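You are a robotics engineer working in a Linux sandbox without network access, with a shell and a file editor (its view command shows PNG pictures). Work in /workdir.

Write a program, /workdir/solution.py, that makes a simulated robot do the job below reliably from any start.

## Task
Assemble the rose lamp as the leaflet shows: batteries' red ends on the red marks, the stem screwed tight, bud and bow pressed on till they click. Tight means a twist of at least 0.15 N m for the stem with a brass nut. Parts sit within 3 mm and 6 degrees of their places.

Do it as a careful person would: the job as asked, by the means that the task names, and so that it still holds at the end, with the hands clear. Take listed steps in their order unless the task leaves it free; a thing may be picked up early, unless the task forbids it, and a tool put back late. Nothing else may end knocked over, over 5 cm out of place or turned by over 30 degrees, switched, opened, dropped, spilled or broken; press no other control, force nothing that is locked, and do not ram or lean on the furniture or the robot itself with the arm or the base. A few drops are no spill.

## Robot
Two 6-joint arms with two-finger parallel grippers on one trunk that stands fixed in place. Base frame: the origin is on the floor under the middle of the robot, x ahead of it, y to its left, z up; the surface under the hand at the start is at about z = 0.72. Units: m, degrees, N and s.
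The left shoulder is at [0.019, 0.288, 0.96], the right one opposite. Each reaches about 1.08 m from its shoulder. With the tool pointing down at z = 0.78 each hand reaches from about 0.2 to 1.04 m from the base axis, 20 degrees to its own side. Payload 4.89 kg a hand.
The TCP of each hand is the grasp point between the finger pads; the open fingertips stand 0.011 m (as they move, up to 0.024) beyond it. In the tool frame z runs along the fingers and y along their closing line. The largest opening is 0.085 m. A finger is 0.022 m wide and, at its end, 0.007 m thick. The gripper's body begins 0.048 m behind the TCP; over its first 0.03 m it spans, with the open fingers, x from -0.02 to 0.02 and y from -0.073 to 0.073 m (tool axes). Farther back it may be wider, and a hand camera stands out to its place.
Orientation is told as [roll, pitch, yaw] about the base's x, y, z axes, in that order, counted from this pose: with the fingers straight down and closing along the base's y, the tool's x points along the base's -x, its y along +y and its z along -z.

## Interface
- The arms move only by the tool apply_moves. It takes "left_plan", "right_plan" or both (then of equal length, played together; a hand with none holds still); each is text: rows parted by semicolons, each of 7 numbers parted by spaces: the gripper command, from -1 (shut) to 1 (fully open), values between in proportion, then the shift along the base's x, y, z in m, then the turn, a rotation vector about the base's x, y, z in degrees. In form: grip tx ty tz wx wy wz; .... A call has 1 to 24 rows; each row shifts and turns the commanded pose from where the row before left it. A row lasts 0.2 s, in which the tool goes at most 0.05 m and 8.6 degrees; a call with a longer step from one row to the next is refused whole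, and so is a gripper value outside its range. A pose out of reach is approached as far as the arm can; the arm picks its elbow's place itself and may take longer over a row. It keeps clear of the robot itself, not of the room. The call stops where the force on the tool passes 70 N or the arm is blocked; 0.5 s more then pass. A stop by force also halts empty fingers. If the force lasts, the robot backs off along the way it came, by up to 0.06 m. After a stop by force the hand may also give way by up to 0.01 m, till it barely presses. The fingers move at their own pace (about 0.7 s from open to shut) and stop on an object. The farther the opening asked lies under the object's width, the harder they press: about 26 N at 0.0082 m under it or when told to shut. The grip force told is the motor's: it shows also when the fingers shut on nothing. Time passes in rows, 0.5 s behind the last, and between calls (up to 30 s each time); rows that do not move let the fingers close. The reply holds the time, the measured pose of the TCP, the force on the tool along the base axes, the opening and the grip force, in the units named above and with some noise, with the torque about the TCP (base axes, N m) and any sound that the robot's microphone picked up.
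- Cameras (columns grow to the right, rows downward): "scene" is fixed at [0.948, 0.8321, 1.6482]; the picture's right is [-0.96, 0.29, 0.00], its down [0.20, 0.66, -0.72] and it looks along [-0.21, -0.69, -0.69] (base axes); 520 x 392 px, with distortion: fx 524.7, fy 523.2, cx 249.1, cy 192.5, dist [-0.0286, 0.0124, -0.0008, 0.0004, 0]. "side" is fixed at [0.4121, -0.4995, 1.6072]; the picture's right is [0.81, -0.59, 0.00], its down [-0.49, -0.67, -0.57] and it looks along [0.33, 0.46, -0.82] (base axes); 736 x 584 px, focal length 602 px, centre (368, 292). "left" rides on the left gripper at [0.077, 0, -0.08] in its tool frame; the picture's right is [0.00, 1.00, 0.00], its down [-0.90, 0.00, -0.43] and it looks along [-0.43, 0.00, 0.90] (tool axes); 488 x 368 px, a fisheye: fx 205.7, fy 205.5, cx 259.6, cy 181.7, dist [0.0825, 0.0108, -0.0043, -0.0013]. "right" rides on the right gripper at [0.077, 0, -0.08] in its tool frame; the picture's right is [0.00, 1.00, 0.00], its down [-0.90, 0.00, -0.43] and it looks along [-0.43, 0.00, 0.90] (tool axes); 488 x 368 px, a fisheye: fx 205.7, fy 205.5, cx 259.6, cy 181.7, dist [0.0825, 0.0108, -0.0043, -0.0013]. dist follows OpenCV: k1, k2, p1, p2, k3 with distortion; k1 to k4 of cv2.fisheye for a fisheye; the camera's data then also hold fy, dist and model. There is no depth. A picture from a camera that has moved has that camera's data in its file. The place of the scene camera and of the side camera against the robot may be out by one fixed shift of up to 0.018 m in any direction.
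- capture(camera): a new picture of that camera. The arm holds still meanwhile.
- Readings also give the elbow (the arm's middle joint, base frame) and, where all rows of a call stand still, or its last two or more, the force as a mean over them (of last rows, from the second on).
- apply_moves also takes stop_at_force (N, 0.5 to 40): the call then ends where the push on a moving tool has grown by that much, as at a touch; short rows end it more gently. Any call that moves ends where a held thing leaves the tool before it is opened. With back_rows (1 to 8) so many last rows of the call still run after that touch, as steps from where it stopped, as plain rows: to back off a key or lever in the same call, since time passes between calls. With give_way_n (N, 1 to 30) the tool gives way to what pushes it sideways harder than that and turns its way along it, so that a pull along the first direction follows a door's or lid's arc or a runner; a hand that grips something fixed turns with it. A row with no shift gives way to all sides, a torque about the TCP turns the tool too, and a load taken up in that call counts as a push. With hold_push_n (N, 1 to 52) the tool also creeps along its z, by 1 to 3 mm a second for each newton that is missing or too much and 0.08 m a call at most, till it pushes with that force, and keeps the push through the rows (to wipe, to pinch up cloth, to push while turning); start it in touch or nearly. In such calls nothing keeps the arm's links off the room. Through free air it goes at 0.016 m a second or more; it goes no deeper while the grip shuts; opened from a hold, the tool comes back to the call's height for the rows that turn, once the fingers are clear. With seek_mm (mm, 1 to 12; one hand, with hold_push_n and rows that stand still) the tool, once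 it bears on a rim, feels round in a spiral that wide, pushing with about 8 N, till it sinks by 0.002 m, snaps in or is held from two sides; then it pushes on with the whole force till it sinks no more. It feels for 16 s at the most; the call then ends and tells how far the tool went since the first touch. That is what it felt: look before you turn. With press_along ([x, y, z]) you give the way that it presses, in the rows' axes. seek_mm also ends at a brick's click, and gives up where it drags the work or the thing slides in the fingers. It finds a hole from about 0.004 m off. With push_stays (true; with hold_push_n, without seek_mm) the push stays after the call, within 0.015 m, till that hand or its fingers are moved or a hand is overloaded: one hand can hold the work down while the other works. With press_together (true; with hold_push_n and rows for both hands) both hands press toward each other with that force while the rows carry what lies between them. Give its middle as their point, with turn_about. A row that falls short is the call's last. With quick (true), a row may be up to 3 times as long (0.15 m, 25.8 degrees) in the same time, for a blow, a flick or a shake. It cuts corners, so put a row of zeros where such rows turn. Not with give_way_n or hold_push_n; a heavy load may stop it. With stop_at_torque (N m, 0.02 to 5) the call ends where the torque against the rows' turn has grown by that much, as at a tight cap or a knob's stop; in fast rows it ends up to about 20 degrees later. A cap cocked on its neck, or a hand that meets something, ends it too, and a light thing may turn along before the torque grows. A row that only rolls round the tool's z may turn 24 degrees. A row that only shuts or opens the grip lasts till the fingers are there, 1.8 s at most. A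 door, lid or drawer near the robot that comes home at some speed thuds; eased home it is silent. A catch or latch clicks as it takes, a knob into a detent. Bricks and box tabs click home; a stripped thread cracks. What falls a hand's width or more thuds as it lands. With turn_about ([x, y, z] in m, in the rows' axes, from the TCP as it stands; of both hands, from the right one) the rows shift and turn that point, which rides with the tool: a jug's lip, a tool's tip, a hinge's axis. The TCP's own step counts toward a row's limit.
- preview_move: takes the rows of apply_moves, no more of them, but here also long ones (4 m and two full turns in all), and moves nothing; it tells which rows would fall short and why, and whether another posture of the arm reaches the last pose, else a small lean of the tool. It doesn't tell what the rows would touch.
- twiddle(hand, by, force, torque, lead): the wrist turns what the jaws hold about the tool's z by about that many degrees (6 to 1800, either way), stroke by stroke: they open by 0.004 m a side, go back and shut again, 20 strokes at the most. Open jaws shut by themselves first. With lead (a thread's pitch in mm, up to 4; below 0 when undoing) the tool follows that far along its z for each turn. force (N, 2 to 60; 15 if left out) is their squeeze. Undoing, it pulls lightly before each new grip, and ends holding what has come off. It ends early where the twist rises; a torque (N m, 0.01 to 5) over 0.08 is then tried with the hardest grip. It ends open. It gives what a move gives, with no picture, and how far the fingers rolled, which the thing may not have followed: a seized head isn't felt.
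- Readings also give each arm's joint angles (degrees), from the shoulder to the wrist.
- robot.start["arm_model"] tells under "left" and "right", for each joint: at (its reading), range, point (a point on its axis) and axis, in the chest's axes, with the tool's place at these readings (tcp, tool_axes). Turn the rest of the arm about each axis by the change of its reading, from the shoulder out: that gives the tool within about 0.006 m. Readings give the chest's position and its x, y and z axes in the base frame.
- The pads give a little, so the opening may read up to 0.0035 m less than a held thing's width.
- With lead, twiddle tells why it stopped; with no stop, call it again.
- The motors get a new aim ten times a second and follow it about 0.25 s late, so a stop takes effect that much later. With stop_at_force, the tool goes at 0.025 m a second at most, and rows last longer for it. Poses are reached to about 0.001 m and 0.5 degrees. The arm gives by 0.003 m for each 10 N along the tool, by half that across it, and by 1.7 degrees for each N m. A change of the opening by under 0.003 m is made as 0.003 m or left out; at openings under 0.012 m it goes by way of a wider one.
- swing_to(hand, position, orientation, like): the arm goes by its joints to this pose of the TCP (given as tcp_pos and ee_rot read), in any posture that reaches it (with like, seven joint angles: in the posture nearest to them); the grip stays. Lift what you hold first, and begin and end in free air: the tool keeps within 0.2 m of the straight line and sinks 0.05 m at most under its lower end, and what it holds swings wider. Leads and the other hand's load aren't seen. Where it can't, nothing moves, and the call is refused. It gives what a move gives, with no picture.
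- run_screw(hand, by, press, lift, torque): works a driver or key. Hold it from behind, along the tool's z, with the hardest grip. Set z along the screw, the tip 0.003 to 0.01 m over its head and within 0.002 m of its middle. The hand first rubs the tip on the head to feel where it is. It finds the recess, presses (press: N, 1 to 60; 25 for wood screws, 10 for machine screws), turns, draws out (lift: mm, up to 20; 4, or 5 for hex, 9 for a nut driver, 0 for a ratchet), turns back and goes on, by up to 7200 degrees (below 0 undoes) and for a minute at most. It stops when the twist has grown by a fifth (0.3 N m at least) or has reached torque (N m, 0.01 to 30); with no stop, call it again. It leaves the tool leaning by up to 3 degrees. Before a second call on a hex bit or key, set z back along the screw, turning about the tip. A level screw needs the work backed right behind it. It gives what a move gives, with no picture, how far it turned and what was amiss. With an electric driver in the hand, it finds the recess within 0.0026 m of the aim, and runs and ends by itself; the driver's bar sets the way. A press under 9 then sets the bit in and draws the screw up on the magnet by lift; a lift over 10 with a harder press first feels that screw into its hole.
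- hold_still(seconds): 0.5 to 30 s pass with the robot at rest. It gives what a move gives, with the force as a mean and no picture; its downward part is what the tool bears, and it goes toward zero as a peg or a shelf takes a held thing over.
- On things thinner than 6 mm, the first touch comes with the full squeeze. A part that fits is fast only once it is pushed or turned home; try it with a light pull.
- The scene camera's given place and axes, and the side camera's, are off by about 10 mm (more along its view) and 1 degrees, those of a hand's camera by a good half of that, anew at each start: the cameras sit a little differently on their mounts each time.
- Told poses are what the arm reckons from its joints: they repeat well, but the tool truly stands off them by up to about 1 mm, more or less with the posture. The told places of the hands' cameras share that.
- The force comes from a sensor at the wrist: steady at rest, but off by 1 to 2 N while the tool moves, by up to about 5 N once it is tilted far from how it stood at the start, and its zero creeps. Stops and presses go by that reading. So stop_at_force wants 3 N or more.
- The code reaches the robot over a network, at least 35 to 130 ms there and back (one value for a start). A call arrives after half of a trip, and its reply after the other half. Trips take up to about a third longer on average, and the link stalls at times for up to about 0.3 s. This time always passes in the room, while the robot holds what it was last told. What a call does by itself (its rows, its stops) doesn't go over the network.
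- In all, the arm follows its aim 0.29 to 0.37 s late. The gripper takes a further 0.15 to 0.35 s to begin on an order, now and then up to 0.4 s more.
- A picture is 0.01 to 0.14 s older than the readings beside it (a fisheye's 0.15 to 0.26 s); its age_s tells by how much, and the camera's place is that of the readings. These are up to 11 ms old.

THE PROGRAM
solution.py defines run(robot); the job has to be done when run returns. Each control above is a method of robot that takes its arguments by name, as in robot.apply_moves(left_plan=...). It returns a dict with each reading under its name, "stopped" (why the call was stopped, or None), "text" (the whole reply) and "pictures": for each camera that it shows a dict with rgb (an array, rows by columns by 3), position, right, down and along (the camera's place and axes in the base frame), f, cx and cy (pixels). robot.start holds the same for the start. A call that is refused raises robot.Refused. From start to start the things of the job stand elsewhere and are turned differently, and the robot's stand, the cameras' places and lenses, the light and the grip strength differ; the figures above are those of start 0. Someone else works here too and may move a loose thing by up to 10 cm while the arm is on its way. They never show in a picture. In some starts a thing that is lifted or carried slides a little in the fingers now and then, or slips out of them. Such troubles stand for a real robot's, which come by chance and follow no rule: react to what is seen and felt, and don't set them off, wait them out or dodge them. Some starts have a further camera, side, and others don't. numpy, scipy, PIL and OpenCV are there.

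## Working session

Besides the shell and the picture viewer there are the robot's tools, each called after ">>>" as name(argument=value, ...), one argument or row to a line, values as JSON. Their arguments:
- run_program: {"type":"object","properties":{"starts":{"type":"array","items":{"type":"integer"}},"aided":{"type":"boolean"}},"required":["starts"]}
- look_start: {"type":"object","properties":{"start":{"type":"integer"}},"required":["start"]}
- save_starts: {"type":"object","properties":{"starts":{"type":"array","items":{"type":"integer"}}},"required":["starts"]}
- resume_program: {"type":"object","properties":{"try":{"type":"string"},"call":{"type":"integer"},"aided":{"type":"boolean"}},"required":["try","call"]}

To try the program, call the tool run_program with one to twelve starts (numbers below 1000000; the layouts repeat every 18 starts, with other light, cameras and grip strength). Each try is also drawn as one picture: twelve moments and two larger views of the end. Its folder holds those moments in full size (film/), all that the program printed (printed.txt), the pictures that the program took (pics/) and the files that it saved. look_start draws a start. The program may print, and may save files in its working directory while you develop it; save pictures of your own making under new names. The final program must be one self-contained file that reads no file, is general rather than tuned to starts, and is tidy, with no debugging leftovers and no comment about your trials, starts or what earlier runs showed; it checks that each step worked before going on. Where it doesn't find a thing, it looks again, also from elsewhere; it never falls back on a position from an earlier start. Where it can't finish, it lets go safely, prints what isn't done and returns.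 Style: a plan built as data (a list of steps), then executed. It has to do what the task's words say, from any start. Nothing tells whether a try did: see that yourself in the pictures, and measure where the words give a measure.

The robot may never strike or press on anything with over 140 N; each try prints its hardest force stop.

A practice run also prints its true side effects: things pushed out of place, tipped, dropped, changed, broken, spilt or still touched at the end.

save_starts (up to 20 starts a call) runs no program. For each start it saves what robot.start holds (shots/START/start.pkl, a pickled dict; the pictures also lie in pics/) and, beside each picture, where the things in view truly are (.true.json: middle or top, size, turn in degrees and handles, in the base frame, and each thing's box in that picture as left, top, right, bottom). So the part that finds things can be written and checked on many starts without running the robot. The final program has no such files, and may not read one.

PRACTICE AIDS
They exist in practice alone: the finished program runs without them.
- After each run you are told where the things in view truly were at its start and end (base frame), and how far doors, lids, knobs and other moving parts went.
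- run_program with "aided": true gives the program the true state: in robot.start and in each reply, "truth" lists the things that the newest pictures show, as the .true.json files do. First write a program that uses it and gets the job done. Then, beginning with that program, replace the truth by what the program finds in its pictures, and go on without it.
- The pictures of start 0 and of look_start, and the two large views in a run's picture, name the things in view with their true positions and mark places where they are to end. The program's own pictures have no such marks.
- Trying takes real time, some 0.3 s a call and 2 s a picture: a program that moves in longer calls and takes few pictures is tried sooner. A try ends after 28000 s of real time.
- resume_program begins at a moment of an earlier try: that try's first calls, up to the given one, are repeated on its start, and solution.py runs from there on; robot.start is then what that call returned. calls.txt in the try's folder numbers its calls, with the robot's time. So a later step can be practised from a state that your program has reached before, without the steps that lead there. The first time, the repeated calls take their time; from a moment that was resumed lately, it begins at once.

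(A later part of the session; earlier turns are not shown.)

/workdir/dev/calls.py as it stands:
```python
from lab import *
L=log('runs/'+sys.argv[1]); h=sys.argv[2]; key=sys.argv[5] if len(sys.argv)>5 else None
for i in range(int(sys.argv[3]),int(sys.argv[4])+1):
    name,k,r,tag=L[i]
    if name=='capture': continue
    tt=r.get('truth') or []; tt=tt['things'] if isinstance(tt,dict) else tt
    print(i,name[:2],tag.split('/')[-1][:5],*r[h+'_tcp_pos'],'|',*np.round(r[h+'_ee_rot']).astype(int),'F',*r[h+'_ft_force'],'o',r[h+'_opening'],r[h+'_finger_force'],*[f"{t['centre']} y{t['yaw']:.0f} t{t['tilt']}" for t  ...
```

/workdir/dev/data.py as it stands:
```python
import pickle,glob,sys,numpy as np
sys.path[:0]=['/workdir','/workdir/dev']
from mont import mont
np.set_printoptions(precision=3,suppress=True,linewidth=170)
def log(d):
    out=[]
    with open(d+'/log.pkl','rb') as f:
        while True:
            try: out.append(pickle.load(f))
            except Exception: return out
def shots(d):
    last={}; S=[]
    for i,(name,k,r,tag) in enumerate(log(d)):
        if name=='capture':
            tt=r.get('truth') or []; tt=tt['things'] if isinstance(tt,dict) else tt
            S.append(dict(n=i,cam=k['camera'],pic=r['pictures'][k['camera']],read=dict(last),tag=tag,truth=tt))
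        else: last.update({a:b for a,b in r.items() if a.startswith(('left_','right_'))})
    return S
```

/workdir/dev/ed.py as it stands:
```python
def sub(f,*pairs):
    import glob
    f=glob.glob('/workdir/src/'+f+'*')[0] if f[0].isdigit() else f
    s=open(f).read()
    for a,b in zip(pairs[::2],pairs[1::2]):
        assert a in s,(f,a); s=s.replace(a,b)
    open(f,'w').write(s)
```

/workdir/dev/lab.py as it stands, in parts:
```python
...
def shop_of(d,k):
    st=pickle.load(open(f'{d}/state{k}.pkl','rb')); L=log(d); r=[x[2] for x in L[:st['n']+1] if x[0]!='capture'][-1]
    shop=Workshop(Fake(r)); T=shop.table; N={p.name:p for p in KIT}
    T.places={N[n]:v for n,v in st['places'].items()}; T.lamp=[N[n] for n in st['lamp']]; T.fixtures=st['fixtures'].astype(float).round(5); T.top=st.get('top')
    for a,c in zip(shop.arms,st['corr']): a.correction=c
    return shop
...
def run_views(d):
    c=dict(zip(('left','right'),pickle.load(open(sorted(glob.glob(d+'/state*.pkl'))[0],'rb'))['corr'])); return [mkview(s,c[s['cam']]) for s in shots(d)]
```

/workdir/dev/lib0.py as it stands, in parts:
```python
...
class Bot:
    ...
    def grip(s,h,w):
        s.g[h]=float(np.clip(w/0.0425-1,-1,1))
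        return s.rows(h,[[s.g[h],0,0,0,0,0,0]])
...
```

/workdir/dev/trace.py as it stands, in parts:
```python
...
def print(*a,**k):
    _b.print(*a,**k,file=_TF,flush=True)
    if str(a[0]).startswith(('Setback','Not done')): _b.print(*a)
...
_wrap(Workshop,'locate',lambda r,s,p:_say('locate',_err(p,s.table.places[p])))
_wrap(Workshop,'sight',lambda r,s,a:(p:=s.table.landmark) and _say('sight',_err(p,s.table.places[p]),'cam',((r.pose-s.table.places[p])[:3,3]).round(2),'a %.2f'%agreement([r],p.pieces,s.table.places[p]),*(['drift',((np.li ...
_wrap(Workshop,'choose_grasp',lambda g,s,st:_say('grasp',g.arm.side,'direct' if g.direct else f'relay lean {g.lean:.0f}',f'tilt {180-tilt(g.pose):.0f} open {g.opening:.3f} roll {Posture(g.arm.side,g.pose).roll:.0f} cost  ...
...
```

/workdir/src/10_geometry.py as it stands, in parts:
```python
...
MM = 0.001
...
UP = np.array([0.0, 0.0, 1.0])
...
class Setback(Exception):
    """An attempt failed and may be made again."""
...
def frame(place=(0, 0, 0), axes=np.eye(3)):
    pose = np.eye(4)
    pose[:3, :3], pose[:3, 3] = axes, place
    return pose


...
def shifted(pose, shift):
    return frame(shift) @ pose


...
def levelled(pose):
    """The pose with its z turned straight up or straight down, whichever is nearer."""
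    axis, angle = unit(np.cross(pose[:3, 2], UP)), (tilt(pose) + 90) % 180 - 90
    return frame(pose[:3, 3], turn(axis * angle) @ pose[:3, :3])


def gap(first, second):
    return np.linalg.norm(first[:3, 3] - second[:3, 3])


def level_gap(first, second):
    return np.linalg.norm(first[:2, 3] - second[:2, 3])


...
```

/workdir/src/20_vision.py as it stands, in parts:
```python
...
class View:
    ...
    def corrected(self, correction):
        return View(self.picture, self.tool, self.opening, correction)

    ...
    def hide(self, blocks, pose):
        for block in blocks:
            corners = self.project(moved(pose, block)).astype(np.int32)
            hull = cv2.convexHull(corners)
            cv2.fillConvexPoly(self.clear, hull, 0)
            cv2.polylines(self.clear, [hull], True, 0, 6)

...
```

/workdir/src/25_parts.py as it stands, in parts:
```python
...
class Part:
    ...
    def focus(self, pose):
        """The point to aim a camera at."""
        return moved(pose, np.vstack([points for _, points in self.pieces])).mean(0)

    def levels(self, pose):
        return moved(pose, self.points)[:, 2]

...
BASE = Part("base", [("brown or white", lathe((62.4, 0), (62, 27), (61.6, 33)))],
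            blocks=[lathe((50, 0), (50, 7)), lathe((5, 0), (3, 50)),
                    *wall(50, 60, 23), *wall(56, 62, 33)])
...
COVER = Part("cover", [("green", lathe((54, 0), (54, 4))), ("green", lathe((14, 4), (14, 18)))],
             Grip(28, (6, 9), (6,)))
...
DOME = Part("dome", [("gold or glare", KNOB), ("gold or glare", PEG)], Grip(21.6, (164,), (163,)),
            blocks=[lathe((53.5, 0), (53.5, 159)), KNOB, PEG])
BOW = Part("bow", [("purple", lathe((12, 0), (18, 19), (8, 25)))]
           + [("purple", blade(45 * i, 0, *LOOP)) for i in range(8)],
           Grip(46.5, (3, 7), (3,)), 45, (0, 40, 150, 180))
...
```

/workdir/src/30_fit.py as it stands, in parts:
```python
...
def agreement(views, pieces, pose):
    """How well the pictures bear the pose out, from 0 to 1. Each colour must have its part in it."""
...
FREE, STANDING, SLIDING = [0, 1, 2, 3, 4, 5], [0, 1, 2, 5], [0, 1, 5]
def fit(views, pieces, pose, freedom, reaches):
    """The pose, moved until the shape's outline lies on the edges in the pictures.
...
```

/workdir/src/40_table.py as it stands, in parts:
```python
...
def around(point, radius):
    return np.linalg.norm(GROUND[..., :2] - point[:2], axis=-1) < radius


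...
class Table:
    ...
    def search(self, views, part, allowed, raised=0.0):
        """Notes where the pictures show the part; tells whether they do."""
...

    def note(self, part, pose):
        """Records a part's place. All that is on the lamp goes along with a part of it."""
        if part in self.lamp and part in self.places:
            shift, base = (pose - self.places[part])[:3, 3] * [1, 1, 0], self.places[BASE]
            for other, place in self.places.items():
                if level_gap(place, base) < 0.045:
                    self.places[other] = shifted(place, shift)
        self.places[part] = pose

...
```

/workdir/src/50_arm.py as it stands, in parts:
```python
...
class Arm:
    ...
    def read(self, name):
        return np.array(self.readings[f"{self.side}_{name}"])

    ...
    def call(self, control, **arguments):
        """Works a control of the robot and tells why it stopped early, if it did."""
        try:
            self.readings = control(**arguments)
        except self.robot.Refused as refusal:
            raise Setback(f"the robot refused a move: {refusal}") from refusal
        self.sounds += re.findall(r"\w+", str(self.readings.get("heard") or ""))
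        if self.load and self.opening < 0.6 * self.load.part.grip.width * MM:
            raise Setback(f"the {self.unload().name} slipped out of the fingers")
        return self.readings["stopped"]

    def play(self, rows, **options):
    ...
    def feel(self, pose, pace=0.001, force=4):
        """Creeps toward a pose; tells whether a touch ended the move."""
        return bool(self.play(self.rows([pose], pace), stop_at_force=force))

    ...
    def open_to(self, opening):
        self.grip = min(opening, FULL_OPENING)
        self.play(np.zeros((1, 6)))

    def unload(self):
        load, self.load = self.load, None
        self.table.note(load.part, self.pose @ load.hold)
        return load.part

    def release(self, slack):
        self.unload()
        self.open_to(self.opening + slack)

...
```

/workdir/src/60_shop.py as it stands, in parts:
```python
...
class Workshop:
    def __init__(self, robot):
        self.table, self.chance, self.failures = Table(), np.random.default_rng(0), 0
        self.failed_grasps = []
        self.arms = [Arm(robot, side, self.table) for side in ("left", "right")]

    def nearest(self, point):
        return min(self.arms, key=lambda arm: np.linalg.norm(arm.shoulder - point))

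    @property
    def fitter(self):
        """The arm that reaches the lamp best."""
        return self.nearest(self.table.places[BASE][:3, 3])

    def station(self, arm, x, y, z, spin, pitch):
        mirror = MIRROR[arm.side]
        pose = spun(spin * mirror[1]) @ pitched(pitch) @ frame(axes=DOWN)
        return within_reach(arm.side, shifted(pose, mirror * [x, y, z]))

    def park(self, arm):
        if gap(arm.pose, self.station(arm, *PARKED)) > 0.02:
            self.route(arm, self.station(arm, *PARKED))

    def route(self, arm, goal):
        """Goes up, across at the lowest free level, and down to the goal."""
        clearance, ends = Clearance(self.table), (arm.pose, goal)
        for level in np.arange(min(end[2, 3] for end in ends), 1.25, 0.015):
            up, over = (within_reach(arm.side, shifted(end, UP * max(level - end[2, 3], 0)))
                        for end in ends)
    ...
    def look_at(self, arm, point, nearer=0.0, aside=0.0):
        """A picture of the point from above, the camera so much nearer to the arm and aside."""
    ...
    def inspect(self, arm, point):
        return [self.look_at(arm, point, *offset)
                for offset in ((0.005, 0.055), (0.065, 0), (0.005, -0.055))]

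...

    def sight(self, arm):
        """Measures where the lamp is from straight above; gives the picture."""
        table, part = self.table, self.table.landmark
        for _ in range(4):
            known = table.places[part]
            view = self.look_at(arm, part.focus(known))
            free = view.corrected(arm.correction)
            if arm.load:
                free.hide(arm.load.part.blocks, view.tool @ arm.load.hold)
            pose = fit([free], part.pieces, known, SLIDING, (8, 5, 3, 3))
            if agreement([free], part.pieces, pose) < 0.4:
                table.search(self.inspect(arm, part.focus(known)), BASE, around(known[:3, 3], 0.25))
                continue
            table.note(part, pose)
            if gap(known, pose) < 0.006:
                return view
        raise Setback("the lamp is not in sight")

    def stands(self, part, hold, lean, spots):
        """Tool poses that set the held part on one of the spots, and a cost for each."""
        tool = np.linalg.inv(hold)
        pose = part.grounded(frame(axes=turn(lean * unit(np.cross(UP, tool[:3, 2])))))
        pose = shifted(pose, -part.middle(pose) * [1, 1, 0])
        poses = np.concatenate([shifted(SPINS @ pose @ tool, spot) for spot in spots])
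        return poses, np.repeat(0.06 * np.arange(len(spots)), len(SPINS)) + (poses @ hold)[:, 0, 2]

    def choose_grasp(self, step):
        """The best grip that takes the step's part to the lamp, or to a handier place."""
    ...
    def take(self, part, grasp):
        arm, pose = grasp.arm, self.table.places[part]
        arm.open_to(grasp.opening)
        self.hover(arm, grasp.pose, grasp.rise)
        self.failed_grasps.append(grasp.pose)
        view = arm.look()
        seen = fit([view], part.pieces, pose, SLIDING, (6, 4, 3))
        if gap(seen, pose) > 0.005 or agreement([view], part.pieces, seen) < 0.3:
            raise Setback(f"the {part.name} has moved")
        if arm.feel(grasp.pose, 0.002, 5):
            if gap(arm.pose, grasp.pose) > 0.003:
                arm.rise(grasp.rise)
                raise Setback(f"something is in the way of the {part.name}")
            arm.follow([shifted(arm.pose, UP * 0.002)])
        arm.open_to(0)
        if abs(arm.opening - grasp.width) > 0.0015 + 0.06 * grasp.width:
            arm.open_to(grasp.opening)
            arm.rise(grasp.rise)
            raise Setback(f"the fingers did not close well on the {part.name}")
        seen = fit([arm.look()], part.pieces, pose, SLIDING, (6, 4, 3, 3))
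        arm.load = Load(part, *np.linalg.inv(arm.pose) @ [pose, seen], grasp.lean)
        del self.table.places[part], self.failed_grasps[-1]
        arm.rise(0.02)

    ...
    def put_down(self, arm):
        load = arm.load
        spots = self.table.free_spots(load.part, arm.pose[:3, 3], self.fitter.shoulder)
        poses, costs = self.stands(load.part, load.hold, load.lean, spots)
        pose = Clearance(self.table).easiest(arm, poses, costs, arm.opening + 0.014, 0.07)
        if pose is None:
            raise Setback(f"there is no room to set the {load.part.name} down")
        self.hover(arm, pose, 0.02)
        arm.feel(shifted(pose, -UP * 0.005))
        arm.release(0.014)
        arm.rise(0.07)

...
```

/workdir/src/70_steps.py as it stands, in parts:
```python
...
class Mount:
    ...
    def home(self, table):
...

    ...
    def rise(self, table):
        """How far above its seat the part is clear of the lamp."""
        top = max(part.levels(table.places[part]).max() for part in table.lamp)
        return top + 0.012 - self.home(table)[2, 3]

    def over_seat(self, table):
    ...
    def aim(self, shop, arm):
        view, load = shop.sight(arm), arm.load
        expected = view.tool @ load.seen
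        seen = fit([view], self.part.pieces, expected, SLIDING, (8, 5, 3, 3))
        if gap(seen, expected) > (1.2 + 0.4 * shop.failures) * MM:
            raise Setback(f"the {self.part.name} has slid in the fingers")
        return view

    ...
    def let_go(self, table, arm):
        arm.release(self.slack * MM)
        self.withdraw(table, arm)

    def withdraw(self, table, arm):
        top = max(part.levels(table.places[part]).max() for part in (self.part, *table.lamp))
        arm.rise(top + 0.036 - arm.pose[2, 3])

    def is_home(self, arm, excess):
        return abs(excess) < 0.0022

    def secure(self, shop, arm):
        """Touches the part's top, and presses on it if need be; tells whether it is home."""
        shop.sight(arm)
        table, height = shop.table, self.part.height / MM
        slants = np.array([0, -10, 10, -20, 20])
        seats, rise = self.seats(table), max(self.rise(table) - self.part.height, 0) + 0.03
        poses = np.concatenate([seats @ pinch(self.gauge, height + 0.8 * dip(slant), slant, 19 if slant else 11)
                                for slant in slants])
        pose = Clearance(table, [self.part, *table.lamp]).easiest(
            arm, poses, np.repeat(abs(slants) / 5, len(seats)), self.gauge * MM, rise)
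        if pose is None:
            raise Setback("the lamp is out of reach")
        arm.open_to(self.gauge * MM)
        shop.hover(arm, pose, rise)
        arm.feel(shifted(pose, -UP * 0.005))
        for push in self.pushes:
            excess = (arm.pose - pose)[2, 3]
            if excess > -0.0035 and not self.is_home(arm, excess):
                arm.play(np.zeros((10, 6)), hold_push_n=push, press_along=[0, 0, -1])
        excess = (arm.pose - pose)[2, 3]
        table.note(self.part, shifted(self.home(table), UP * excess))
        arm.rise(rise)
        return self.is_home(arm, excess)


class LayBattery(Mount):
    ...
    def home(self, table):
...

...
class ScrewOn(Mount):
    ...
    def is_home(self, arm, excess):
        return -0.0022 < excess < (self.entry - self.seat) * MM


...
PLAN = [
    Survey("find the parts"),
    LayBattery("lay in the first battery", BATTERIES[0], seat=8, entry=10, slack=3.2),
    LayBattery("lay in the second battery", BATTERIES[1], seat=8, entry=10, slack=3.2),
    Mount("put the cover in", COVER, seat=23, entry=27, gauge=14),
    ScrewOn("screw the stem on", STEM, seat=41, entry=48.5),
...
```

```bash
cd /workdir && export OMP_NUM_THREADS=1; ./py - <<'E'
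from ed import sub
sub('50','''        self.unload()
        self.open_to(self.opening + slack)
''','''        """Lets go. A gripper may leave out a small change, so it is asked till it has opened."""
        width = max(self.opening, self.unload().grip.width * MM)
        for extra in np.arange(0, 0.01, 0.0007):
            self.open_to(width + slack + extra)
            if self.opening > width + 0.002:
                return
        raise Setback("the fingers do not open")
''')
sub('40','''    @property
    def landmark(self):
        """The part that shows best where the lamp stands."""
        return next(part for part in (DOME, COVER, BASE) if part in self.lamp)
''','''    @property
    def stack(self):
        """The parts on the lamp's axis, from the top down."""
        parts = [part for part, pose in self.places.items() if level_gap(pose, self.places[BASE]) < 0.008]
        return sorted(parts, key=lambda part: -part.focus(self.places[part])[2])

    @property
    def summit(self):
        """The highest point on the lamp's axis."""
        top = max(part.levels(self.places[part]).max() for part in self.stack)
        return np.array([*self.places[BASE][:2, 3], top])
''','''    def note(self, part, pose):
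        """Records a part's place. All that is on the lamp goes along with a part of it."""
        if part in self.lamp and part in self.places:
            shift, base = (pose - self.places[part])[:3, 3] * [1, 1, 0], self.places[BASE]
            for other, place in self.places.items():
                if level_gap(place, base) < 0.045:
                    self.places[other] = shifted(place, shift)
''','''    def track(self, view):
        """Follows the lamp by the uppermost landmark that shows well; tells whether one does."""
        for part in self.stack:
            known = self.places[part]
            if part in (BOW, DOME, COVER, BASE):
                pose = fit([view], part.pieces, known, SLIDING, (8, 5, 3, 3))
                if agreement([view], part.pieces, pose) > 0.4:
                    self.note(BASE, shifted(self.places[BASE], (pose - known)[:3, 3]))
                    return True
            view.hide([points for _, points in part.pieces], known)
        return False

    def note(self, part, pose):
        """Records a part's place. All that is on the base goes along with it."""
        if part is BASE and BASE in self.places:
            base = self.places[BASE]
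            for other, place in self.places.items():
                if level_gap(place, base) < 0.045:
                    self.places[other] = shifted(place, (pose - base)[:3, 3])
''')
s=open('src/60_shop.py').read()
a=s.index('    def sight('); b=s.index('    def stands(')
s=s[:a]+'''    def sight(self, arm):
        """Measures where the lamp is from straight above; gives the picture."""
        table = self.table
        for _ in range(4):
            known = table.places[BASE]
            view = self.look_at(arm, table.summit)
            free = view.corrected(arm.correction)
            if arm.load:
                free.hide(arm.load.part.blocks, view.tool @ arm.load.hold)
            if not table.track(free):
                table.search(self.inspect(arm, table.summit), BASE, around(known[:3, 3], 0.25))
            elif gap(known, table.places[BASE]) < 0.006:
                return view
        raise Setback("the lamp is not in sight")

'''+s[b:]
open('src/60_shop.py','w').write(s)
sub('60','if abs(arm.opening - grasp.width) > 0.0015 + 0.06 * grasp.width:','if not 0.97 * grasp.width - 0.0037 < arm.opening < 1.06 * grasp.width + 0.0015:')
sub('70','''        expected = view.tool @ load.seen
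        seen = fit([view], self.part.pieces, expected, SLIDING, (8, 5, 3, 3))
        if gap(seen, expected) > (1.2 + 0.4 * shop.failures) * MM:
''','''        expected = view.tool @ load.seen
        seen = fit([view], self.part.pieces, expected, SLIDING, (8, 5, 3, 3))
        if abs((seen - expected)[:3, 3] @ view.tool[:3, 0]) > (1.6 + 0.3 * shop.failures) * MM:
''','''        top = max(part.levels(table.places[part]).max() for part in table.lamp)
        return top + 0.012 - self.home(table)[2, 3]
''','''        return table.summit[2] + 0.012 - self.home(table)[2, 3]
''','''        arm.release(self.slack * MM)
        self.withdraw(table, arm)

    def withdraw(self, table, arm):
        top = max(part.levels(table.places[part]).max() for part in (self.part, *table.lamp))
        arm.rise(top + 0.036 - arm.pose[2, 3])
''','''        arm.release(self.slack * MM)
        arm.rise(table.summit[2] + 0.036 - arm.pose[2, 3])
''','return abs(excess) < 0.0022','return -0.004 < excess < 0.002','return -0.0022 < excess','return -0.004 < excess',
'''        arm.feel(shifted(pose, -UP * 0.005))
        for push''','''        arm.feel(shifted(pose, -UP * 0.007))
        for push''','excess > -0.0035 and','excess > -0.004 and',
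'''        table.note(self.part, shifted(self.home(table), UP * excess))
''','''        axes = levelled(table.places[self.part])[:3, :3]
        table.note(self.part, frame(self.home(table)[:3, 3] + UP * excess, axes))
''')
E
grep -n "sight\|took\|feel" runs/037_start1/trace.txt | tail -5 | cut -c1-80;  grep -h "==" runs/037_start{1,5,6,11}/trace.txt | awk '{printf "%s ",$1}'
```

```text
122:Setback at 'slide the red cup on': the lamp is not in sight.
123:Setback at 'slide the red cup on': the lamp is not in sight.
124:Setback at 'slide the red cup on': the lamp is not in sight.
125:Setback at 'slide the red cup on': the lamp is not in sight.
126:Setback at 'slide the red cup on': the lamp is not in sight.
61 112 200 244 327 388 465 540 896 61 120 209 255 336 408 487 580 920 61 153 210 256 351 406 548 631 955 61 116 169 214 355 406 515 565 935 
```

```bash
cd /workdir && export OMP_NUM_THREADS=1; ./py - <<'E'
from ed import sub
sub('dev/trace.py',"(p:=s.table.landmark)","(p:=next(p for p in s.table.stack if p in (BOW,DOME,COVER,BASE)))")
from lab import *
shop=shop_of('runs/037_start6',7); T=shop.table; print([p.name for p in T.stack],T.summit)
v=[v for v in run_views('runs/037_start6') if v.s['n']==622][0]; print(T.track(v),T.summit)
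for st in PLAN[8:]:
    g=shop.choose_grasp(st); print(st.words,g.arm.side,g.direct,st.rise(T)); T.places[st.part]=st.home(T); T.lamp.append(st.part)
E
./mk; rm -rf runs/03[1-6]_*/pics
```

```text
['calyx', 'leaf sleeve', 'stem', 'cover', 'base'] [ 0.751 -0.001  0.845]
True [ 0.751 -0.001  0.845]
slide the red cup on left True 0.035263647914983376
slide the pink cup on left True 0.03859999999999997
press the bud on left False 0.0413
put the dome on right True 0.14759999999999995
press the bow on right True 0.019000000000000128
```

>>> run_program(
  starts=[0,3,4,7,8,11],
  aided=true,
)

```text
start 0: the program ran to its end; ended at 2066 s after 1024 calls; force stops 0; side effects: none; picture: runs/038_start0/film.png
truly, at the start (base frame, m): round lamp base middle [0.739, -0.134, 0.745], turned -94.0 degrees; white battery with a red end middle [0.591, -0.124, 0.731], turned 165.0 degrees; white battery with a red end middle [0.592, -0.008, 0.727], turned -127.0 degrees; moss green cover middle [0.79, -0.287, 0.729], turned -92.0 degrees; sleeve with two leaves middle [0.69, 0.044, 0.747], turned -87.0 degrees; pale green calyx middle [0.661, -0.297, 0.728], turned -4.0 degrees; wide red petal cup middle [0.897, 0.222, 0.737], turned 121.0 degrees; narrow pink petal cup middle [0.765, 0.06, 0.749], turned -144.0 degrees; clear dome middle [0.664, -0.4, 0.813], turned -89.0 degrees; stem with a brass nut middle [0.847, -0.149, 0.728], turned -46.0 degrees; cream light bud middle [0.631, -0.274, 0.729], turned 118.0 degrees; purple rosette bow middle [0.78, -0.391, 0.732], turned -119.0 degrees; gold grooved post middle [0.735, 0.255, 0.812], turned -180.0 degrees; yellow posy middle [0.68, 0.255, 0.754], turned -90.0 degrees; white name card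 middle [0.62, 0.295, 0.745], turned -90.0 degrees; gold grooved post middle [0.735, 0.335, 0.812], turned -180.0 degrees
truly, at the end (base frame, m): round lamp base middle [0.735, -0.132, 0.745], turned -100.0 degrees; moss green cover middle [0.735, -0.133, 0.752], turned -82.0 degrees; sleeve with two leaves middle [0.735, -0.132, 0.791], turned -117.0 degrees; pale green calyx middle [0.737, -0.131, 0.816], turned 18.0 degrees; wide red petal cup middle [0.735, -0.132, 0.839], turned 101.0 degrees; narrow pink petal cup middle [0.735, -0.132, 0.849], turned -155.0 degrees; clear dome middle [0.734, -0.132, 0.84], turned -41.0 degrees; stem with a brass nut middle [0.735, -0.132, 0.803], turned -111.0 degrees; cream light bud middle [0.735, -0.132, 0.861], turned -139.0 degrees; purple rosette bow middle [0.734, -0.132, 0.939], turned -108.0 degrees; pink flower crown middle [0.62, 0.5, 0.751], turned -90.0 degrees; white name card middle [0.62, 0.295, 0.745], turned -90.0 degrees; yellow posy middle [0.68, 0.335, 0.754], turned -90.0 degrees; folded teal t-shirt middle [0.7, -0.622, 0.751], turned -89.0 degrees; red lettered panel middle [0.618, 0.755, 0.759], turned -90.0 degrees; gold grooved post middle [0.735, 0.335, 0.812], turned -180.0 degrees
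Setback at 'slide the leaf sleeve on': the leaf sleeve has moved.
Setback at 'press the bud on': the bud has slid in the fingers.

start 3: the program crashed; ended at 203 s after 114 calls; force stops 2, the hardest at 83 N; side effects: none; picture: runs/038_start3/film.png
truly, at the start (base frame, m): round lamp base middle [0.82, -0.01, 0.745], turned -109.0 degrees; white battery with a red end middle [0.711, -0.162, 0.727], turned 75.0 degrees; white battery with a red end middle [0.779, -0.146, 0.727], turned -129.0 degrees; moss green cover middle [0.944, -0.27, 0.729], turned -9.0 degrees; sleeve with two leaves middle [0.647, 0.045, 0.737], turned -81.0 degrees; pale green calyx middle [0.664, 0.162, 0.728], turned -175.0 degrees; wide red petal cup middle [0.774, 0.164, 0.747], turned 100.0 degrees; narrow pink petal cup middle [0.879, 0.178, 0.739], turned -43.0 degrees; clear dome middle [0.729, -0.273, 0.813], turned -87.0 degrees; stem with a brass nut middle [0.664, 0.285, 0.728], turned 156.0 degrees; cream light bud middle [0.868, 0.35, 0.729], turned 166.0 degrees; purple rosette bow middle [0.631, -0.144, 0.732], turned 159.0 degrees; gold grooved post middle [0.785, 0.355, 0.812], turned -180.0 degrees; yellow posy middle [0.73, 0.355, 0.754], turned -90.0 degrees; gold grooved post middle [0.785, 0.435, 0.812], turned -180.0 degrees; yellow posy middle [0.73, 0.435, 0.754], turned -90.0 degrees
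truly, at the end (base frame, m): round lamp base middle [0.773, -0.047, 0.745], turned -109.0 degrees; white battery with a red end middle [0.732, -0.109, 0.745], turned 80.0 degrees; white battery with a red end middle [0.779, -0.146, 0.727], turned -129.0 degrees; moss green cover middle [0.944, -0.27, 0.729], turned -9.0 degrees; sleeve with two leaves middle [0.647, 0.045, 0.737], turned -81.0 degrees; pale green calyx middle [0.664, 0.162, 0.728], turned -175.0 degrees; wide red petal cup middle [0.774, 0.164, 0.747], turned 100.0 degrees; narrow pink petal cup middle [0.879, 0.178, 0.739], turned -43.0 degrees; clear dome middle [0.729, -0.273, 0.813], turned -87.0 degrees; stem with a brass nut middle [0.664, 0.285, 0.728], turned 156.0 degrees; cream light bud middle [0.868, 0.35, 0.729], turned 166.0 degrees; purple rosette bow middle [0.631, -0.144, 0.732], turned 159.0 degrees; rose lamp leaflet middle [1.024, 0.048, 0.853], turned -89.0 degrees; gold grooved post middle [0.785, 0.355, 0.812], turned -180.0 degrees; pink flower crown middle [0.67, 0.6, 0.751], turned -90.0 degrees; white name card middle [0.67, 0.395, 0.745], turned -90.0 degrees
Setback at 'lay in the first battery': the left arm was stopped: stopped in row 2 (left hand): the force on the tool passed its limit at 81 N (the readings are from after the stop); the commanded pose is now the measured one.
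Traceback (most recent call last):
  File "solution.py", line 1584, in run
    _R=_Recorder(robot); _T0=_time.time(); _run(_R)
                                           ~~~~^^^^
  File "solution.py", line 1516, in run
    while steps and shop.carry_out(steps[0]):
                    ~~~~~~~~~~~~~~^^^^^^^^^^
  File "solution.py", line 1564, in g
    try: r=f(*a,**k)
           ~^^^^^^^^
  File "solution.py", line 1260, in carry_out
    step.do(self)
    ~~~~~~~^^^^^^
  File "solution.py", line 1391, in do
    self.find_bay(shop.table, shop.sight(shop.fitter))
                              ~~~~~~~~~~^^^^^^^^^^^^^
  File "solution.py", line 1564, in g
    try: r=f(*a,**k)
           ~^^^^^^^^
  File "solution.py", line 1155, in sight
    table.search(self.inspect(arm, table.summit), BASE, around(known[:3, 3], 0.25))
    ~~~~~~~~~~~~^^^^^^^^^^^^^^^^^^^^^^^^^^^^^^^^^^^^^^^^^^^^^^^^^^^^^^^^^^^^^^^^^^^
  File "solution.py", line 773, in search
    pose = find(views, part, allowed, raised)
  File "solution.py", line 655, in find
    pose = refine(chosen, part, fit(chosen, part.pieces, guess, STANDING, (9, 6, 4)))
  File "solution.py", line 581, in refine
    loss = agreement(views, part.pieces, pose) - agreement(views, part.pieces, level)
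           ~~~~~~~~~^^^^^^^^^^^^^^^^^^^^^^^^^^
  File "solution.py", line 537, in agreement
    traces = [trace[3:] for view in views if (trace := traced(view, pieces, pose, 3))]
                                                       ~~~~~~^^^^^^^^^^^^^^^^^^^^^^^
  File "solution.py", line 526, in traced
    for colour, points, tangents, middle in outline(view, pieces, pose):
                                            ~~~~~~~^^^^^^^^^^^^^^^^^^^^
  File "solution.py", line 511, in outline
    tangents = np.diff(corners, axis=0)[marks.astype(int)]
               ~~~~~~~~~~~~~~~~~~~~~~~~^^^^^^^^^^^^^^^^^^^
IndexError: index 64 is out of bounds for axis 0 with size 64

start 4: the program ran to its end; ended at 2501 s after 1364 calls; force stops 0; side effects: none; picture: runs/038_start4/film.png
truly, at the start (base frame, m): round lamp base middle [0.83, -0.083, 0.745], turned 73.0 degrees; white battery with a red end middle [0.681, -0.109, 0.727], turned -100.0 degrees; white battery with a red end middle [0.948, -0.086, 0.727], turned -44.0 degrees; moss green cover middle [0.91, -0.347, 0.729], turned -9.0 degrees; sleeve with two leaves middle [0.84, 0.103, 0.747], turned -151.0 degrees; pale green calyx middle [0.705, 0.191, 0.728], turned -138.0 degrees; wide red petal cup middle [0.931, 0.245, 0.737], turned 5.0 degrees; narrow pink petal cup middle [0.678, 0.016, 0.739], turned -4.0 degrees; clear dome middle [0.744, -0.305, 0.813], turned 99.0 degrees; stem with a brass nut middle [0.745, 0.088, 0.733], turned 131.0 degrees; cream light bud middle [0.914, -0.225, 0.729], turned -39.0 degrees; purple rosette bow middle [0.664, -0.188, 0.732], turned -100.0 degrees; gold grooved post middle [0.835, 0.305, 0.812], turned -180.0 degrees; yellow posy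 middle [0.78, 0.305, 0.754], turned -90.0 degrees; gold grooved post middle [0.835, 0.385, 0.812], turned -180.0 degrees; white name card middle [0.72, 0.345, 0.745], turned -90.0 degrees
truly, at the end (base frame, m): round lamp base middle [0.831, -0.079, 0.745], turned 62.0 degrees; white battery with a red end middle [0.806, -0.066, 0.735], turned -118.0 degrees; white battery with a red end middle [0.856, -0.092, 0.735], turned 62.0 degrees; moss green cover middle [0.831, -0.079, 0.752], turned 9.0 degrees; sleeve with two leaves middle [0.831, -0.079, 0.791], turned 172.0 degrees; pale green calyx middle [0.829, -0.078, 0.816], turned 147.0 degrees; wide red petal cup middle [0.831, -0.08, 0.839], turned -72.0 degrees; narrow pink petal cup middle [0.831, -0.079, 0.849], turned -52.0 degrees; clear dome middle [0.744, -0.305, 0.813], turned 99.0 degrees; stem with a brass nut middle [0.831, -0.079, 0.803], turned 72.0 degrees; cream light bud middle [0.894, -0.219, 0.729], turned -89.0 degrees; purple rosette bow middle [0.664, -0.188, 0.732], turned -100.0 degrees; pink flower crown middle [0.72, 0.55, 0.751], turned -90.0 degrees; white name card middle [0.72, 0.345, 0.745], turned -90.0 degrees; yellow posy middle [0.78, 0.385, 0.754], turned -90.0 degrees
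Setback at 'lay in the first battery': the first battery has moved.
Setback at 'lay in the first battery': the first battery slipped out of the fingers.
Setback at 'slide the calyx on': the lamp is not under the calyx.
Setback at 'press the bud on': the bud has moved.
Setback at 'press the bud on': the bud has moved.
Setback at 'press the bud on': the bud could not be stood up within reach.
Setback at 'press the bud on': the bud could not be stood up within reach.
Setback at 'press the bud on': the bud could not be stood up within reach.
Setback at 'press the bud on': the bud could not be stood up within reach.
Not done: press the bud on; put the dome on; press the bow on.

start 7: the program ran to its end; ended at 1437 s after 690 calls; force stops 0; side effects: none; picture: runs/038_start7/film.png
truly, at the start (base frame, m): round lamp base middle [0.841, -0.133, 0.745], turned -86.0 degrees; white battery with a red end middle [0.723, -0.114, 0.727], turned -90.0 degrees; white battery with a red end middle [0.662, 0.011, 0.727], turned -167.0 degrees; moss green cover middle [0.852, -0.369, 0.729], turned -171.0 degrees; sleeve with two leaves middle [0.647, 0.089, 0.737], turned -28.0 degrees; pale green calyx middle [0.864, 0.063, 0.729], turned 130.0 degrees; wide red petal cup middle [0.676, 0.175, 0.737], turned 63.0 degrees; narrow pink petal cup middle [0.679, -0.077, 0.745], turned -89.0 degrees; clear dome middle [0.699, -0.357, 0.813], turned 30.0 degrees; stem with a brass nut middle [0.769, 0.098, 0.739], turned -47.0 degrees; cream light bud middle [0.701, -0.209, 0.729], turned 174.0 degrees; purple rosette bow middle [0.831, -0.244, 0.732], turned -167.0 degrees; gold grooved post middle [0.785, 0.255, 0.812], turned -180.0 degrees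; yellow posy middle [0.73, 0.255, 0.754], turned -90.0 degrees; white name card middle [0.67, 0.295, 0.745], turned -90.0 degrees; gold grooved post middle [0.785, 0.335, 0.812], turned -180.0 degrees
truly, at the end (base frame, m): round lamp base middle [0.839, -0.133, 0.745], turned -98.0 degrees; white battery with a red end middle [0.812, -0.129, 0.735], turned -98.0 degrees; white battery with a red end middle [0.867, -0.137, 0.735], turned 82.0 degrees; moss green cover middle [0.84, -0.133, 0.752], turned -168.0 degrees; sleeve with two leaves middle [0.84, -0.133, 0.791], turned -37.0 degrees; pale green calyx middle [0.866, 0.046, 0.729], turned -172.0 degrees; wide red petal cup middle [0.676, 0.175, 0.737], turned 63.0 degrees; narrow pink petal cup middle [0.679, -0.077, 0.745], turned -89.0 degrees; clear dome middle [0.699, -0.357, 0.813], turned 30.0 degrees; stem with a brass nut middle [0.839, -0.133, 0.803], turned -67.0 degrees; cream light bud middle [0.701, -0.209, 0.729], turned 174.0 degrees; purple rosette bow middle [0.831, -0.244, 0.732], turned -167.0 degrees; pink flower crown middle [0.67, 0.5, 0.751], turned -90.0 degrees; white name card middle [0.67, 0.295, 0.745], turned -90.0 degrees; yellow posy middle [0.73, 0.335, 0.754], turned -90.0 degrees; folded teal t-shirt middle [0.75, -0.622, 0.751], turned -89.0 degrees
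Setback at 'screw the stem on': the stem slipped out of the fingers.
Setback at 'slide the calyx on': something is in the way of the calyx.
Setback at 'slide the calyx on': something is in the way of the calyx.
Setback at 'slide the calyx on': the calyx slipped out of the fingers.
Setback at 'slide the calyx on': the calyx slipped out of the fingers.
Setback at 'slide the calyx on': the fingers did not close well on the calyx.
Setback at 'slide the calyx on': the fingers did not close well on the calyx.
Not done: slide the calyx on; slide the red cup on; slide the pink cup on; press the bud on; put the dome on; press the bow on.

start 8: the program ran to its end; ended at 2281 s after 1167 calls; force stops 0; side effects: none; picture: runs/038_start8/film.png
truly, at the start (base frame, m): round lamp base middle [0.77, -0.049, 0.745], turned -92.0 degrees; white battery with a red end middle [0.644, -0.169, 0.727], turned -143.0 degrees; white battery with a red end middle [0.701, 0.066, 0.727], turned 87.0 degrees; moss green cover middle [0.845, -0.2, 0.729], turned -90.0 degrees; sleeve with two leaves middle [0.663, 0.151, 0.737], turned 93.0 degrees; pale green calyx middle [0.627, -0.035, 0.728], turned -94.0 degrees; wide red petal cup middle [0.654, 0.24, 0.737], turned -174.0 degrees; narrow pink petal cup middle [0.764, 0.142, 0.749], turned -134.0 degrees; clear dome middle [0.73, -0.285, 0.813], turned -90.0 degrees; stem with a brass nut middle [0.891, -0.022, 0.728], turned 148.0 degrees; cream light bud middle [0.607, 0.132, 0.729], turned 169.0 degrees; purple rosette bow middle [0.633, -0.241, 0.732], turned -80.0 degrees; yellow posy middle [0.73, 0.355, 0.754], turned -90.0 degrees; gold grooved post middle [0.785, 0.355, 0.812], turned -180.0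 degrees; white name card middle [0.67, 0.395, 0.745], turned -90.0 degrees; yellow posy middle [0.73, 0.435, 0.754], turned -90.0 degrees
truly, at the end (base frame, m): round lamp base middle [0.774, -0.053, 0.745], turned -104.0 degrees; white battery with a red end middle [0.801, -0.06, 0.735], turned 76.0 degrees; white battery with a red end middle [0.747, -0.047, 0.735], turned -104.0 degrees; moss green cover middle [0.774, -0.053, 0.752], turned -87.0 degrees; sleeve with two leaves middle [0.774, -0.053, 0.791], turned 84.0 degrees; pale green calyx middle [0.773, -0.055, 0.816], turned -102.0 degrees; wide red petal cup middle [0.774, -0.053, 0.839], turned -141.0 degrees; narrow pink petal cup middle [0.774, -0.053, 0.849], turned -128.0 degrees; clear dome middle [0.774, -0.054, 0.84], turned 56.0 degrees; stem with a brass nut middle [0.774, -0.053, 0.803], turned 62.0 degrees; cream light bud middle [0.774, -0.053, 0.861], turned -171.0 degrees; purple rosette bow middle [0.774, -0.054, 0.939], turned -92.0 degrees; white name card middle [0.67, 0.395, 0.745], turned -90.0 degrees; yellow posy middle [0.73, 0.435, 0.754], turned -90.0 degrees; folded teal t-shirt middle [0.75, -0.522, 0.751], turned -89.0 degrees; yellow posy middle [0.73, 0.355, 0.754], turned -90.0 degrees
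Setback at 'press the bud on': the bud was not found.
Setback at 'press the bud on': the bud has slid in the fingers.
Setback at 'press the bud on': the bud has slid in the fingers.
Setback at 'press the bud on': the bud has slid in the fingers.
Setback at 'press the bud on': the bud has slid in the fingers.

start 11: the program ran to its end; ended at 2254 s after 1164 calls; force stops 0; side effects: none; picture: runs/038_start11/film.png
truly, at the start (base frame, m): round lamp base middle [0.881, -0.101, 0.745], turned -91.0 degrees; white battery with a red end middle [0.681, -0.002, 0.727], turned -76.0 degrees; white battery with a red end middle [0.78, -0.03, 0.727], turned -134.0 degrees; moss green cover middle [0.895, -0.25, 0.729], turned -90.0 degrees; sleeve with two leaves middle [0.791, 0.096, 0.747], turned 118.0 degrees; pale green calyx middle [0.691, 0.169, 0.728], turned 154.0 degrees; wide red petal cup middle [0.875, 0.153, 0.747], turned 149.0 degrees; narrow pink petal cup middle [0.709, 0.078, 0.739], turned 132.0 degrees; clear dome middle [0.756, -0.317, 0.813], turned 168.0 degrees; stem with a brass nut middle [0.89, 0.278, 0.728], turned 177.0 degrees; cream light bud middle [0.763, 0.22, 0.739], turned -88.0 degrees; purple rosette bow middle [0.774, -0.166, 0.732], turned 85.0 degrees; gold grooved post middle [0.835, 0.305, 0.812], turned -180.0 degrees; gold grooved post middle [0.835, 0.385, 0.812], turned -180.0 degrees; yellow posy middle [0.78, 0.305, 0.754], turned -90.0 degrees; yellow posy middle [0.78, 0.385, 0.754], turned -90.0 degrees
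truly, at the end (base frame, m): round lamp base middle [0.875, -0.096, 0.745], turned -98.0 degrees; white battery with a red end middle [0.847, -0.092, 0.735], turned -98.0 degrees; white battery with a red end middle [0.903, -0.101, 0.735], turned 82.0 degrees; moss green cover middle [0.875, -0.096, 0.752], turned -82.0 degrees; sleeve with two leaves middle [0.875, -0.096, 0.791], turned 100.0 degrees; pale green calyx middle [0.876, -0.095, 0.816], turned 55.0 degrees; wide red petal cup middle [0.875, -0.097, 0.839], turned 71.0 degrees; narrow pink petal cup middle [0.875, -0.096, 0.849], turned 42.0 degrees; clear dome middle [0.756, -0.317, 0.813], turned 168.0 degrees; stem with a brass nut middle [0.875, -0.096, 0.803], turned -108.0 degrees; cream light bud middle [0.706, 0.144, 0.742], turned 99.0 degrees; purple rosette bow middle [0.774, -0.166, 0.732], turned 85.0 degrees; pink flower crown middle [0.72, 0.55, 0.751], turned -90.0 degrees; white name card middle [0.72, 0.345, 0.745], turned -90.0 degrees; yellow posy middle [0.78, 0.385, 0.754], turned -90.0 degrees
Setback at 'screw the stem on': the stem slipped out of the fingers.
Setback at 'press the bud on': the bud was not found.
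Setback at 'press the bud on': the bud was not found.
Setback at 'press the bud on': the bud was not found.
Setback at 'press the bud on': the bud was not found.
Setback at 'press the bud on': the bud was not found.
Setback at 'press the bud on': the bud was not found.
Not done: press the bud on; put the dome on; press the bow on.
```

```bash
cd /workdir && export OMP_NUM_THREADS=1; W=170 ./tl 038_start3 "find the parts" | head -20;  ./py dev/calls.py 038_start3 left 76 104 "lamp base"
```

```text
Done: find the parts.
 64 sight base [ 0.8207 -0.0094 0.745 ] tilt 0 | err [0.7 0.6 0. ] 0 cam [-0. -0.01 0.22] a 0.58
 73 locate first battery [ 0.7112 -0.1608 0.7267] tilt 0 | err [ 0.2 1.2 -0.3] 0 yaw 75.3/75.0
 73 grasp left relay lean 0 tilt 20 open 0.030 roll 77 cost 0.25
 88 took 0.0141 seen-hold [-2.1 -0.1 0.7]
 >> 92 164.6 ['stopped in row 2 (left hand): the force on the tool passed its limit at 81 N (the readings are from after the stop); the commanded pose is now the mea']
Setback at 'lay in the first battery': the left arm was stopped: stopped in row 2 (left hand): the force on the tool passed its limit at 81 N (the readings are from after
 >> 96 169.9 ['stopped in row 2 (left hand): the force on the tool passed its limit at 83 N (the readings are from after the stop); the commanded pose is now the mea']
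 97 feel True [ 0.2 0. 61.8] [ 0.5 -0.4 0.1]
76 ap take 0.4192 0.4999 1.0 | 0 0 0 F 0.0 0.1 -0.2 o 0.03 0.0 [0.771, -0.047, 0.745] y-110 t0
77 ap take 0.6788 -0.0748 0.8287 | -3 -17 -95 F 0.5 0.2 -1.5 o 0.03 0.0 [0.771, -0.047, 0.745] y-110 t0
78 ap take 0.7145 -0.1527 0.775 | 0 -20 -104 F 0.9 -0.2 -1.7 o 0.03 0.0 [0.771, -0.047, 0.745] y-110 t0
79 ap take 0.713 -0.1531 0.776 | 0 -20 -105 F 0.8 -0.4 -1.9 o 0.03 0.0 [0.771, -0.047, 0.745] y-110 t0
80 ap take 0.7132 -0.1531 0.776 | 0 -20 -104 F 0.7 -0.5 -2.1 o 0.03 0.1 [0.771, -0.047, 0.745] y-110 t0
81 ap take 0.7132 -0.153 0.7759 | 0 -20 -105 F 1.1 -0.2 -1.9 o 0.03 0.1 [0.771, -0.047, 0.745] y-110 t0
82 ho take 0.7132 -0.1531 0.776 | 0 -20 -105 F 1.3 -0.4 -2.0 o 0.03 0.0 [0.771, -0.047, 0.745] y-110 t0
84 ap feel 0.7128 -0.1534 0.7498 | 0 -20 -105 F 1.1 -0.2 -1.8 o 0.03 0.1 [0.771, -0.047, 0.745] y-110 t0
85 ap take 0.7128 -0.1534 0.7499 | 0 -20 -105 F 0.8 -0.6 -1.5 o 0.0141 39.8 [0.771, -0.047, 0.745] y-110 t0
86 ho take 0.7128 -0.1534 0.7499 | 0 -20 -105 F 0.9 -0.5 -1.5 o 0.0141 41.5 [0.771, -0.047, 0.745] y-110 t0
88 ap take 0.7129 -0.1532 0.7694 | 0 -20 -105 F 0.9 -0.4 -2.5 o 0.0141 40.1 [0.771, -0.047, 0.745] y-110 t0
89 ap put_d 0.7388 -0.0862 0.783 | 1 -20 -90 F -3.9 2.0 22.8 o 0.0141 40.7 [0.771, -0.047, 0.745] y-110 t0
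90 ap put_d 0.7391 -0.0864 0.7811 | 0 -20 -90 F -3.1 -1.4 42.2 o 0.0141 40.7 [0.771, -0.047, 0.745] y-110 t0
91 ap put_d 0.7391 -0.0863 0.7808 | 0 -20 -90 F -3.6 -1.4 60.1 o 0.0141 40.5 [0.771, -0.047, 0.745] y-110 t0
92 ap put_d 0.74 -0.0857 0.7815 | 0 -20 -90 F 1.0 1.9 4.0 o 0.0141 40.7 [0.772, -0.047, 0.745] y-110 t0
93 ap put_d 0.7386 -0.0863 0.7812 | 0 -20 -90 F -3.7 1.2 24.2 o 0.0141 40.3 [0.772, -0.047, 0.745] y-110 t0
94 ap put_d 0.7387 -0.0862 0.781 | 0 -20 -90 F -5.5 0.2 44.6 o 0.0141 40.6 [0.772, -0.047, 0.745] y-110 t0
95 ap put_d 0.7388 -0.0862 0.7808 | 0 -20 -90 F -7.1 0.4 62.7 o 0.0141 41.1 [0.772, -0.047, 0.745] y-110 t0
96 ap put_d 0.74 -0.0865 0.7817 | 1 -20 -90 F 0.5 1.1 5.1 o 0.0141 40.9 [0.773, -0.047, 0.745] y-109 t0
97 ap feel 0.7402 -0.0865 0.7818 | 1 -20 -90 F 0.5 -0.4 0.1 o 0.0141 41.1 [0.773, -0.047, 0.745] y-109 t0
98 ap carry 0.7401 -0.0865 0.7817 | 1 -20 -90 F 1.1 -0.5 -1.5 o 0.0278 0.0 [0.773, -0.047, 0.745] y-109 t0
99 ap carry 0.7401 -0.0865 0.8517 | 1 -20 -90 F 1.6 -0.5 -1.7 o 0.0278 0.0 [0.773, -0.047, 0.745] y-109 t0
100 ap sight 0.434 0.4749 0.9918 | -1 0 -6 F 0.3 0.0 -0.4 o 0.0278 0.1 [0.773, -0.047, 0.745] y-109 t0
101 ap sight 0.4206 0.5002 0.9985 | 0 0 0 F 0.7 0.0 -0.6 o 0.0278 0.1 [0.773, -0.047, 0.745] y-109 t0
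102 ap sight 0.4205 0.5002 0.9985 | 0 0 0 F 0.7 0.0 -0.1 o 0.0278 0.1 [0.773, -0.047, 0.745] y-109 t0
103 ap sight 0.4205 0.4997 0.9987 | 0 0 0 F 0.4 0.1 -0.6 o 0.0278 0.2 [0.773, -0.047, 0.745] y-109 t0
104 ho sight 0.4205 0.4997 0.9986 | 0 0 0 F 0.3 0.1 -0.7 o 0.0278 0.0 [0.773, -0.047, 0.745] y-109 t0
```

```bash
cd /workdir && export OMP_NUM_THREADS=1; cat > dev/events.py <<'E'
from lab import *
for d in sorted(sum((glob.glob('runs/'+a+'*') for a in sys.argv[1:]),[])):
    last={}; out=[]; R={}
    for i,(name,k,r,tag) in enumerate(log(d)):
        if name!='capture': R=r
        tt=r.get('truth') or []; tt=tt['things'] if isinstance(tt,dict) else tt
        tt=[t for t in tt if not any(w in t['name'] for w in ('post','posy','card','leaflet','shirt','crown','panel'))]
        for t in tt:
            c=np.array(t['centre']); old=last.setdefault(t['name'],[])
            if old:
                j,o=min(old,key=lambda x:np.linalg.norm(x[1]-c)); dist=lambda p:min(np.linalg.norm(np.array(R[h+'_tcp_pos'])-p) for h in ('left','right'))
                if np.linalg.norm(o-c)>0.02 and len(old)<=1+('batt' in t['name']) and dist(c)>0.045 and abs(o[2]-c[2])<0.002 and i>0 and 'dome' not in t['name']*(tag.endswith('take') and max(R['left_finger_force'],R['right_finger_force'])>5): out.append(f"{t['name'][-9:]}@{i} {tag.split('/')[-1]} d={dist(o):.2f}>{dist(c):.2f} by {np.linalg.norm(o-c):.2f};")
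                if np.linalg.norm(o-c)>0.02: old.append((i,c))
            else: old.append((i,c))
    print(d[5:],*out)
E
./py dev/events.py 034 036 037 038
```

```text
034_start1 lamp base@268 carry_out d=0.06>0.06 by 0.02;
034_start11 wo leaves@71 locate d=0.10>0.08 by 0.06;
036_start0 lamp base@65 locate d=0.10>0.10 by 0.03;
036_start1 lamp base@272 carry_out d=0.07>0.08 by 0.04;
036_start11
036_start2 a red end@80 take d=0.05>0.06 by 0.03;
036_start5
036_start6
037_start0
037_start1
037_start11
037_start5
037_start6
038_start0 wo leaves@432 take d=0.06>0.08 by 0.06;
038_start11
038_start3 lamp base@71 locate d=0.11>0.08 by 0.06;
038_start4 a red end@75 take d=0.05>0.08 by 0.07;
038_start7 brass nut@246 take d=0.04>0.05 by 0.02;
038_start8
```

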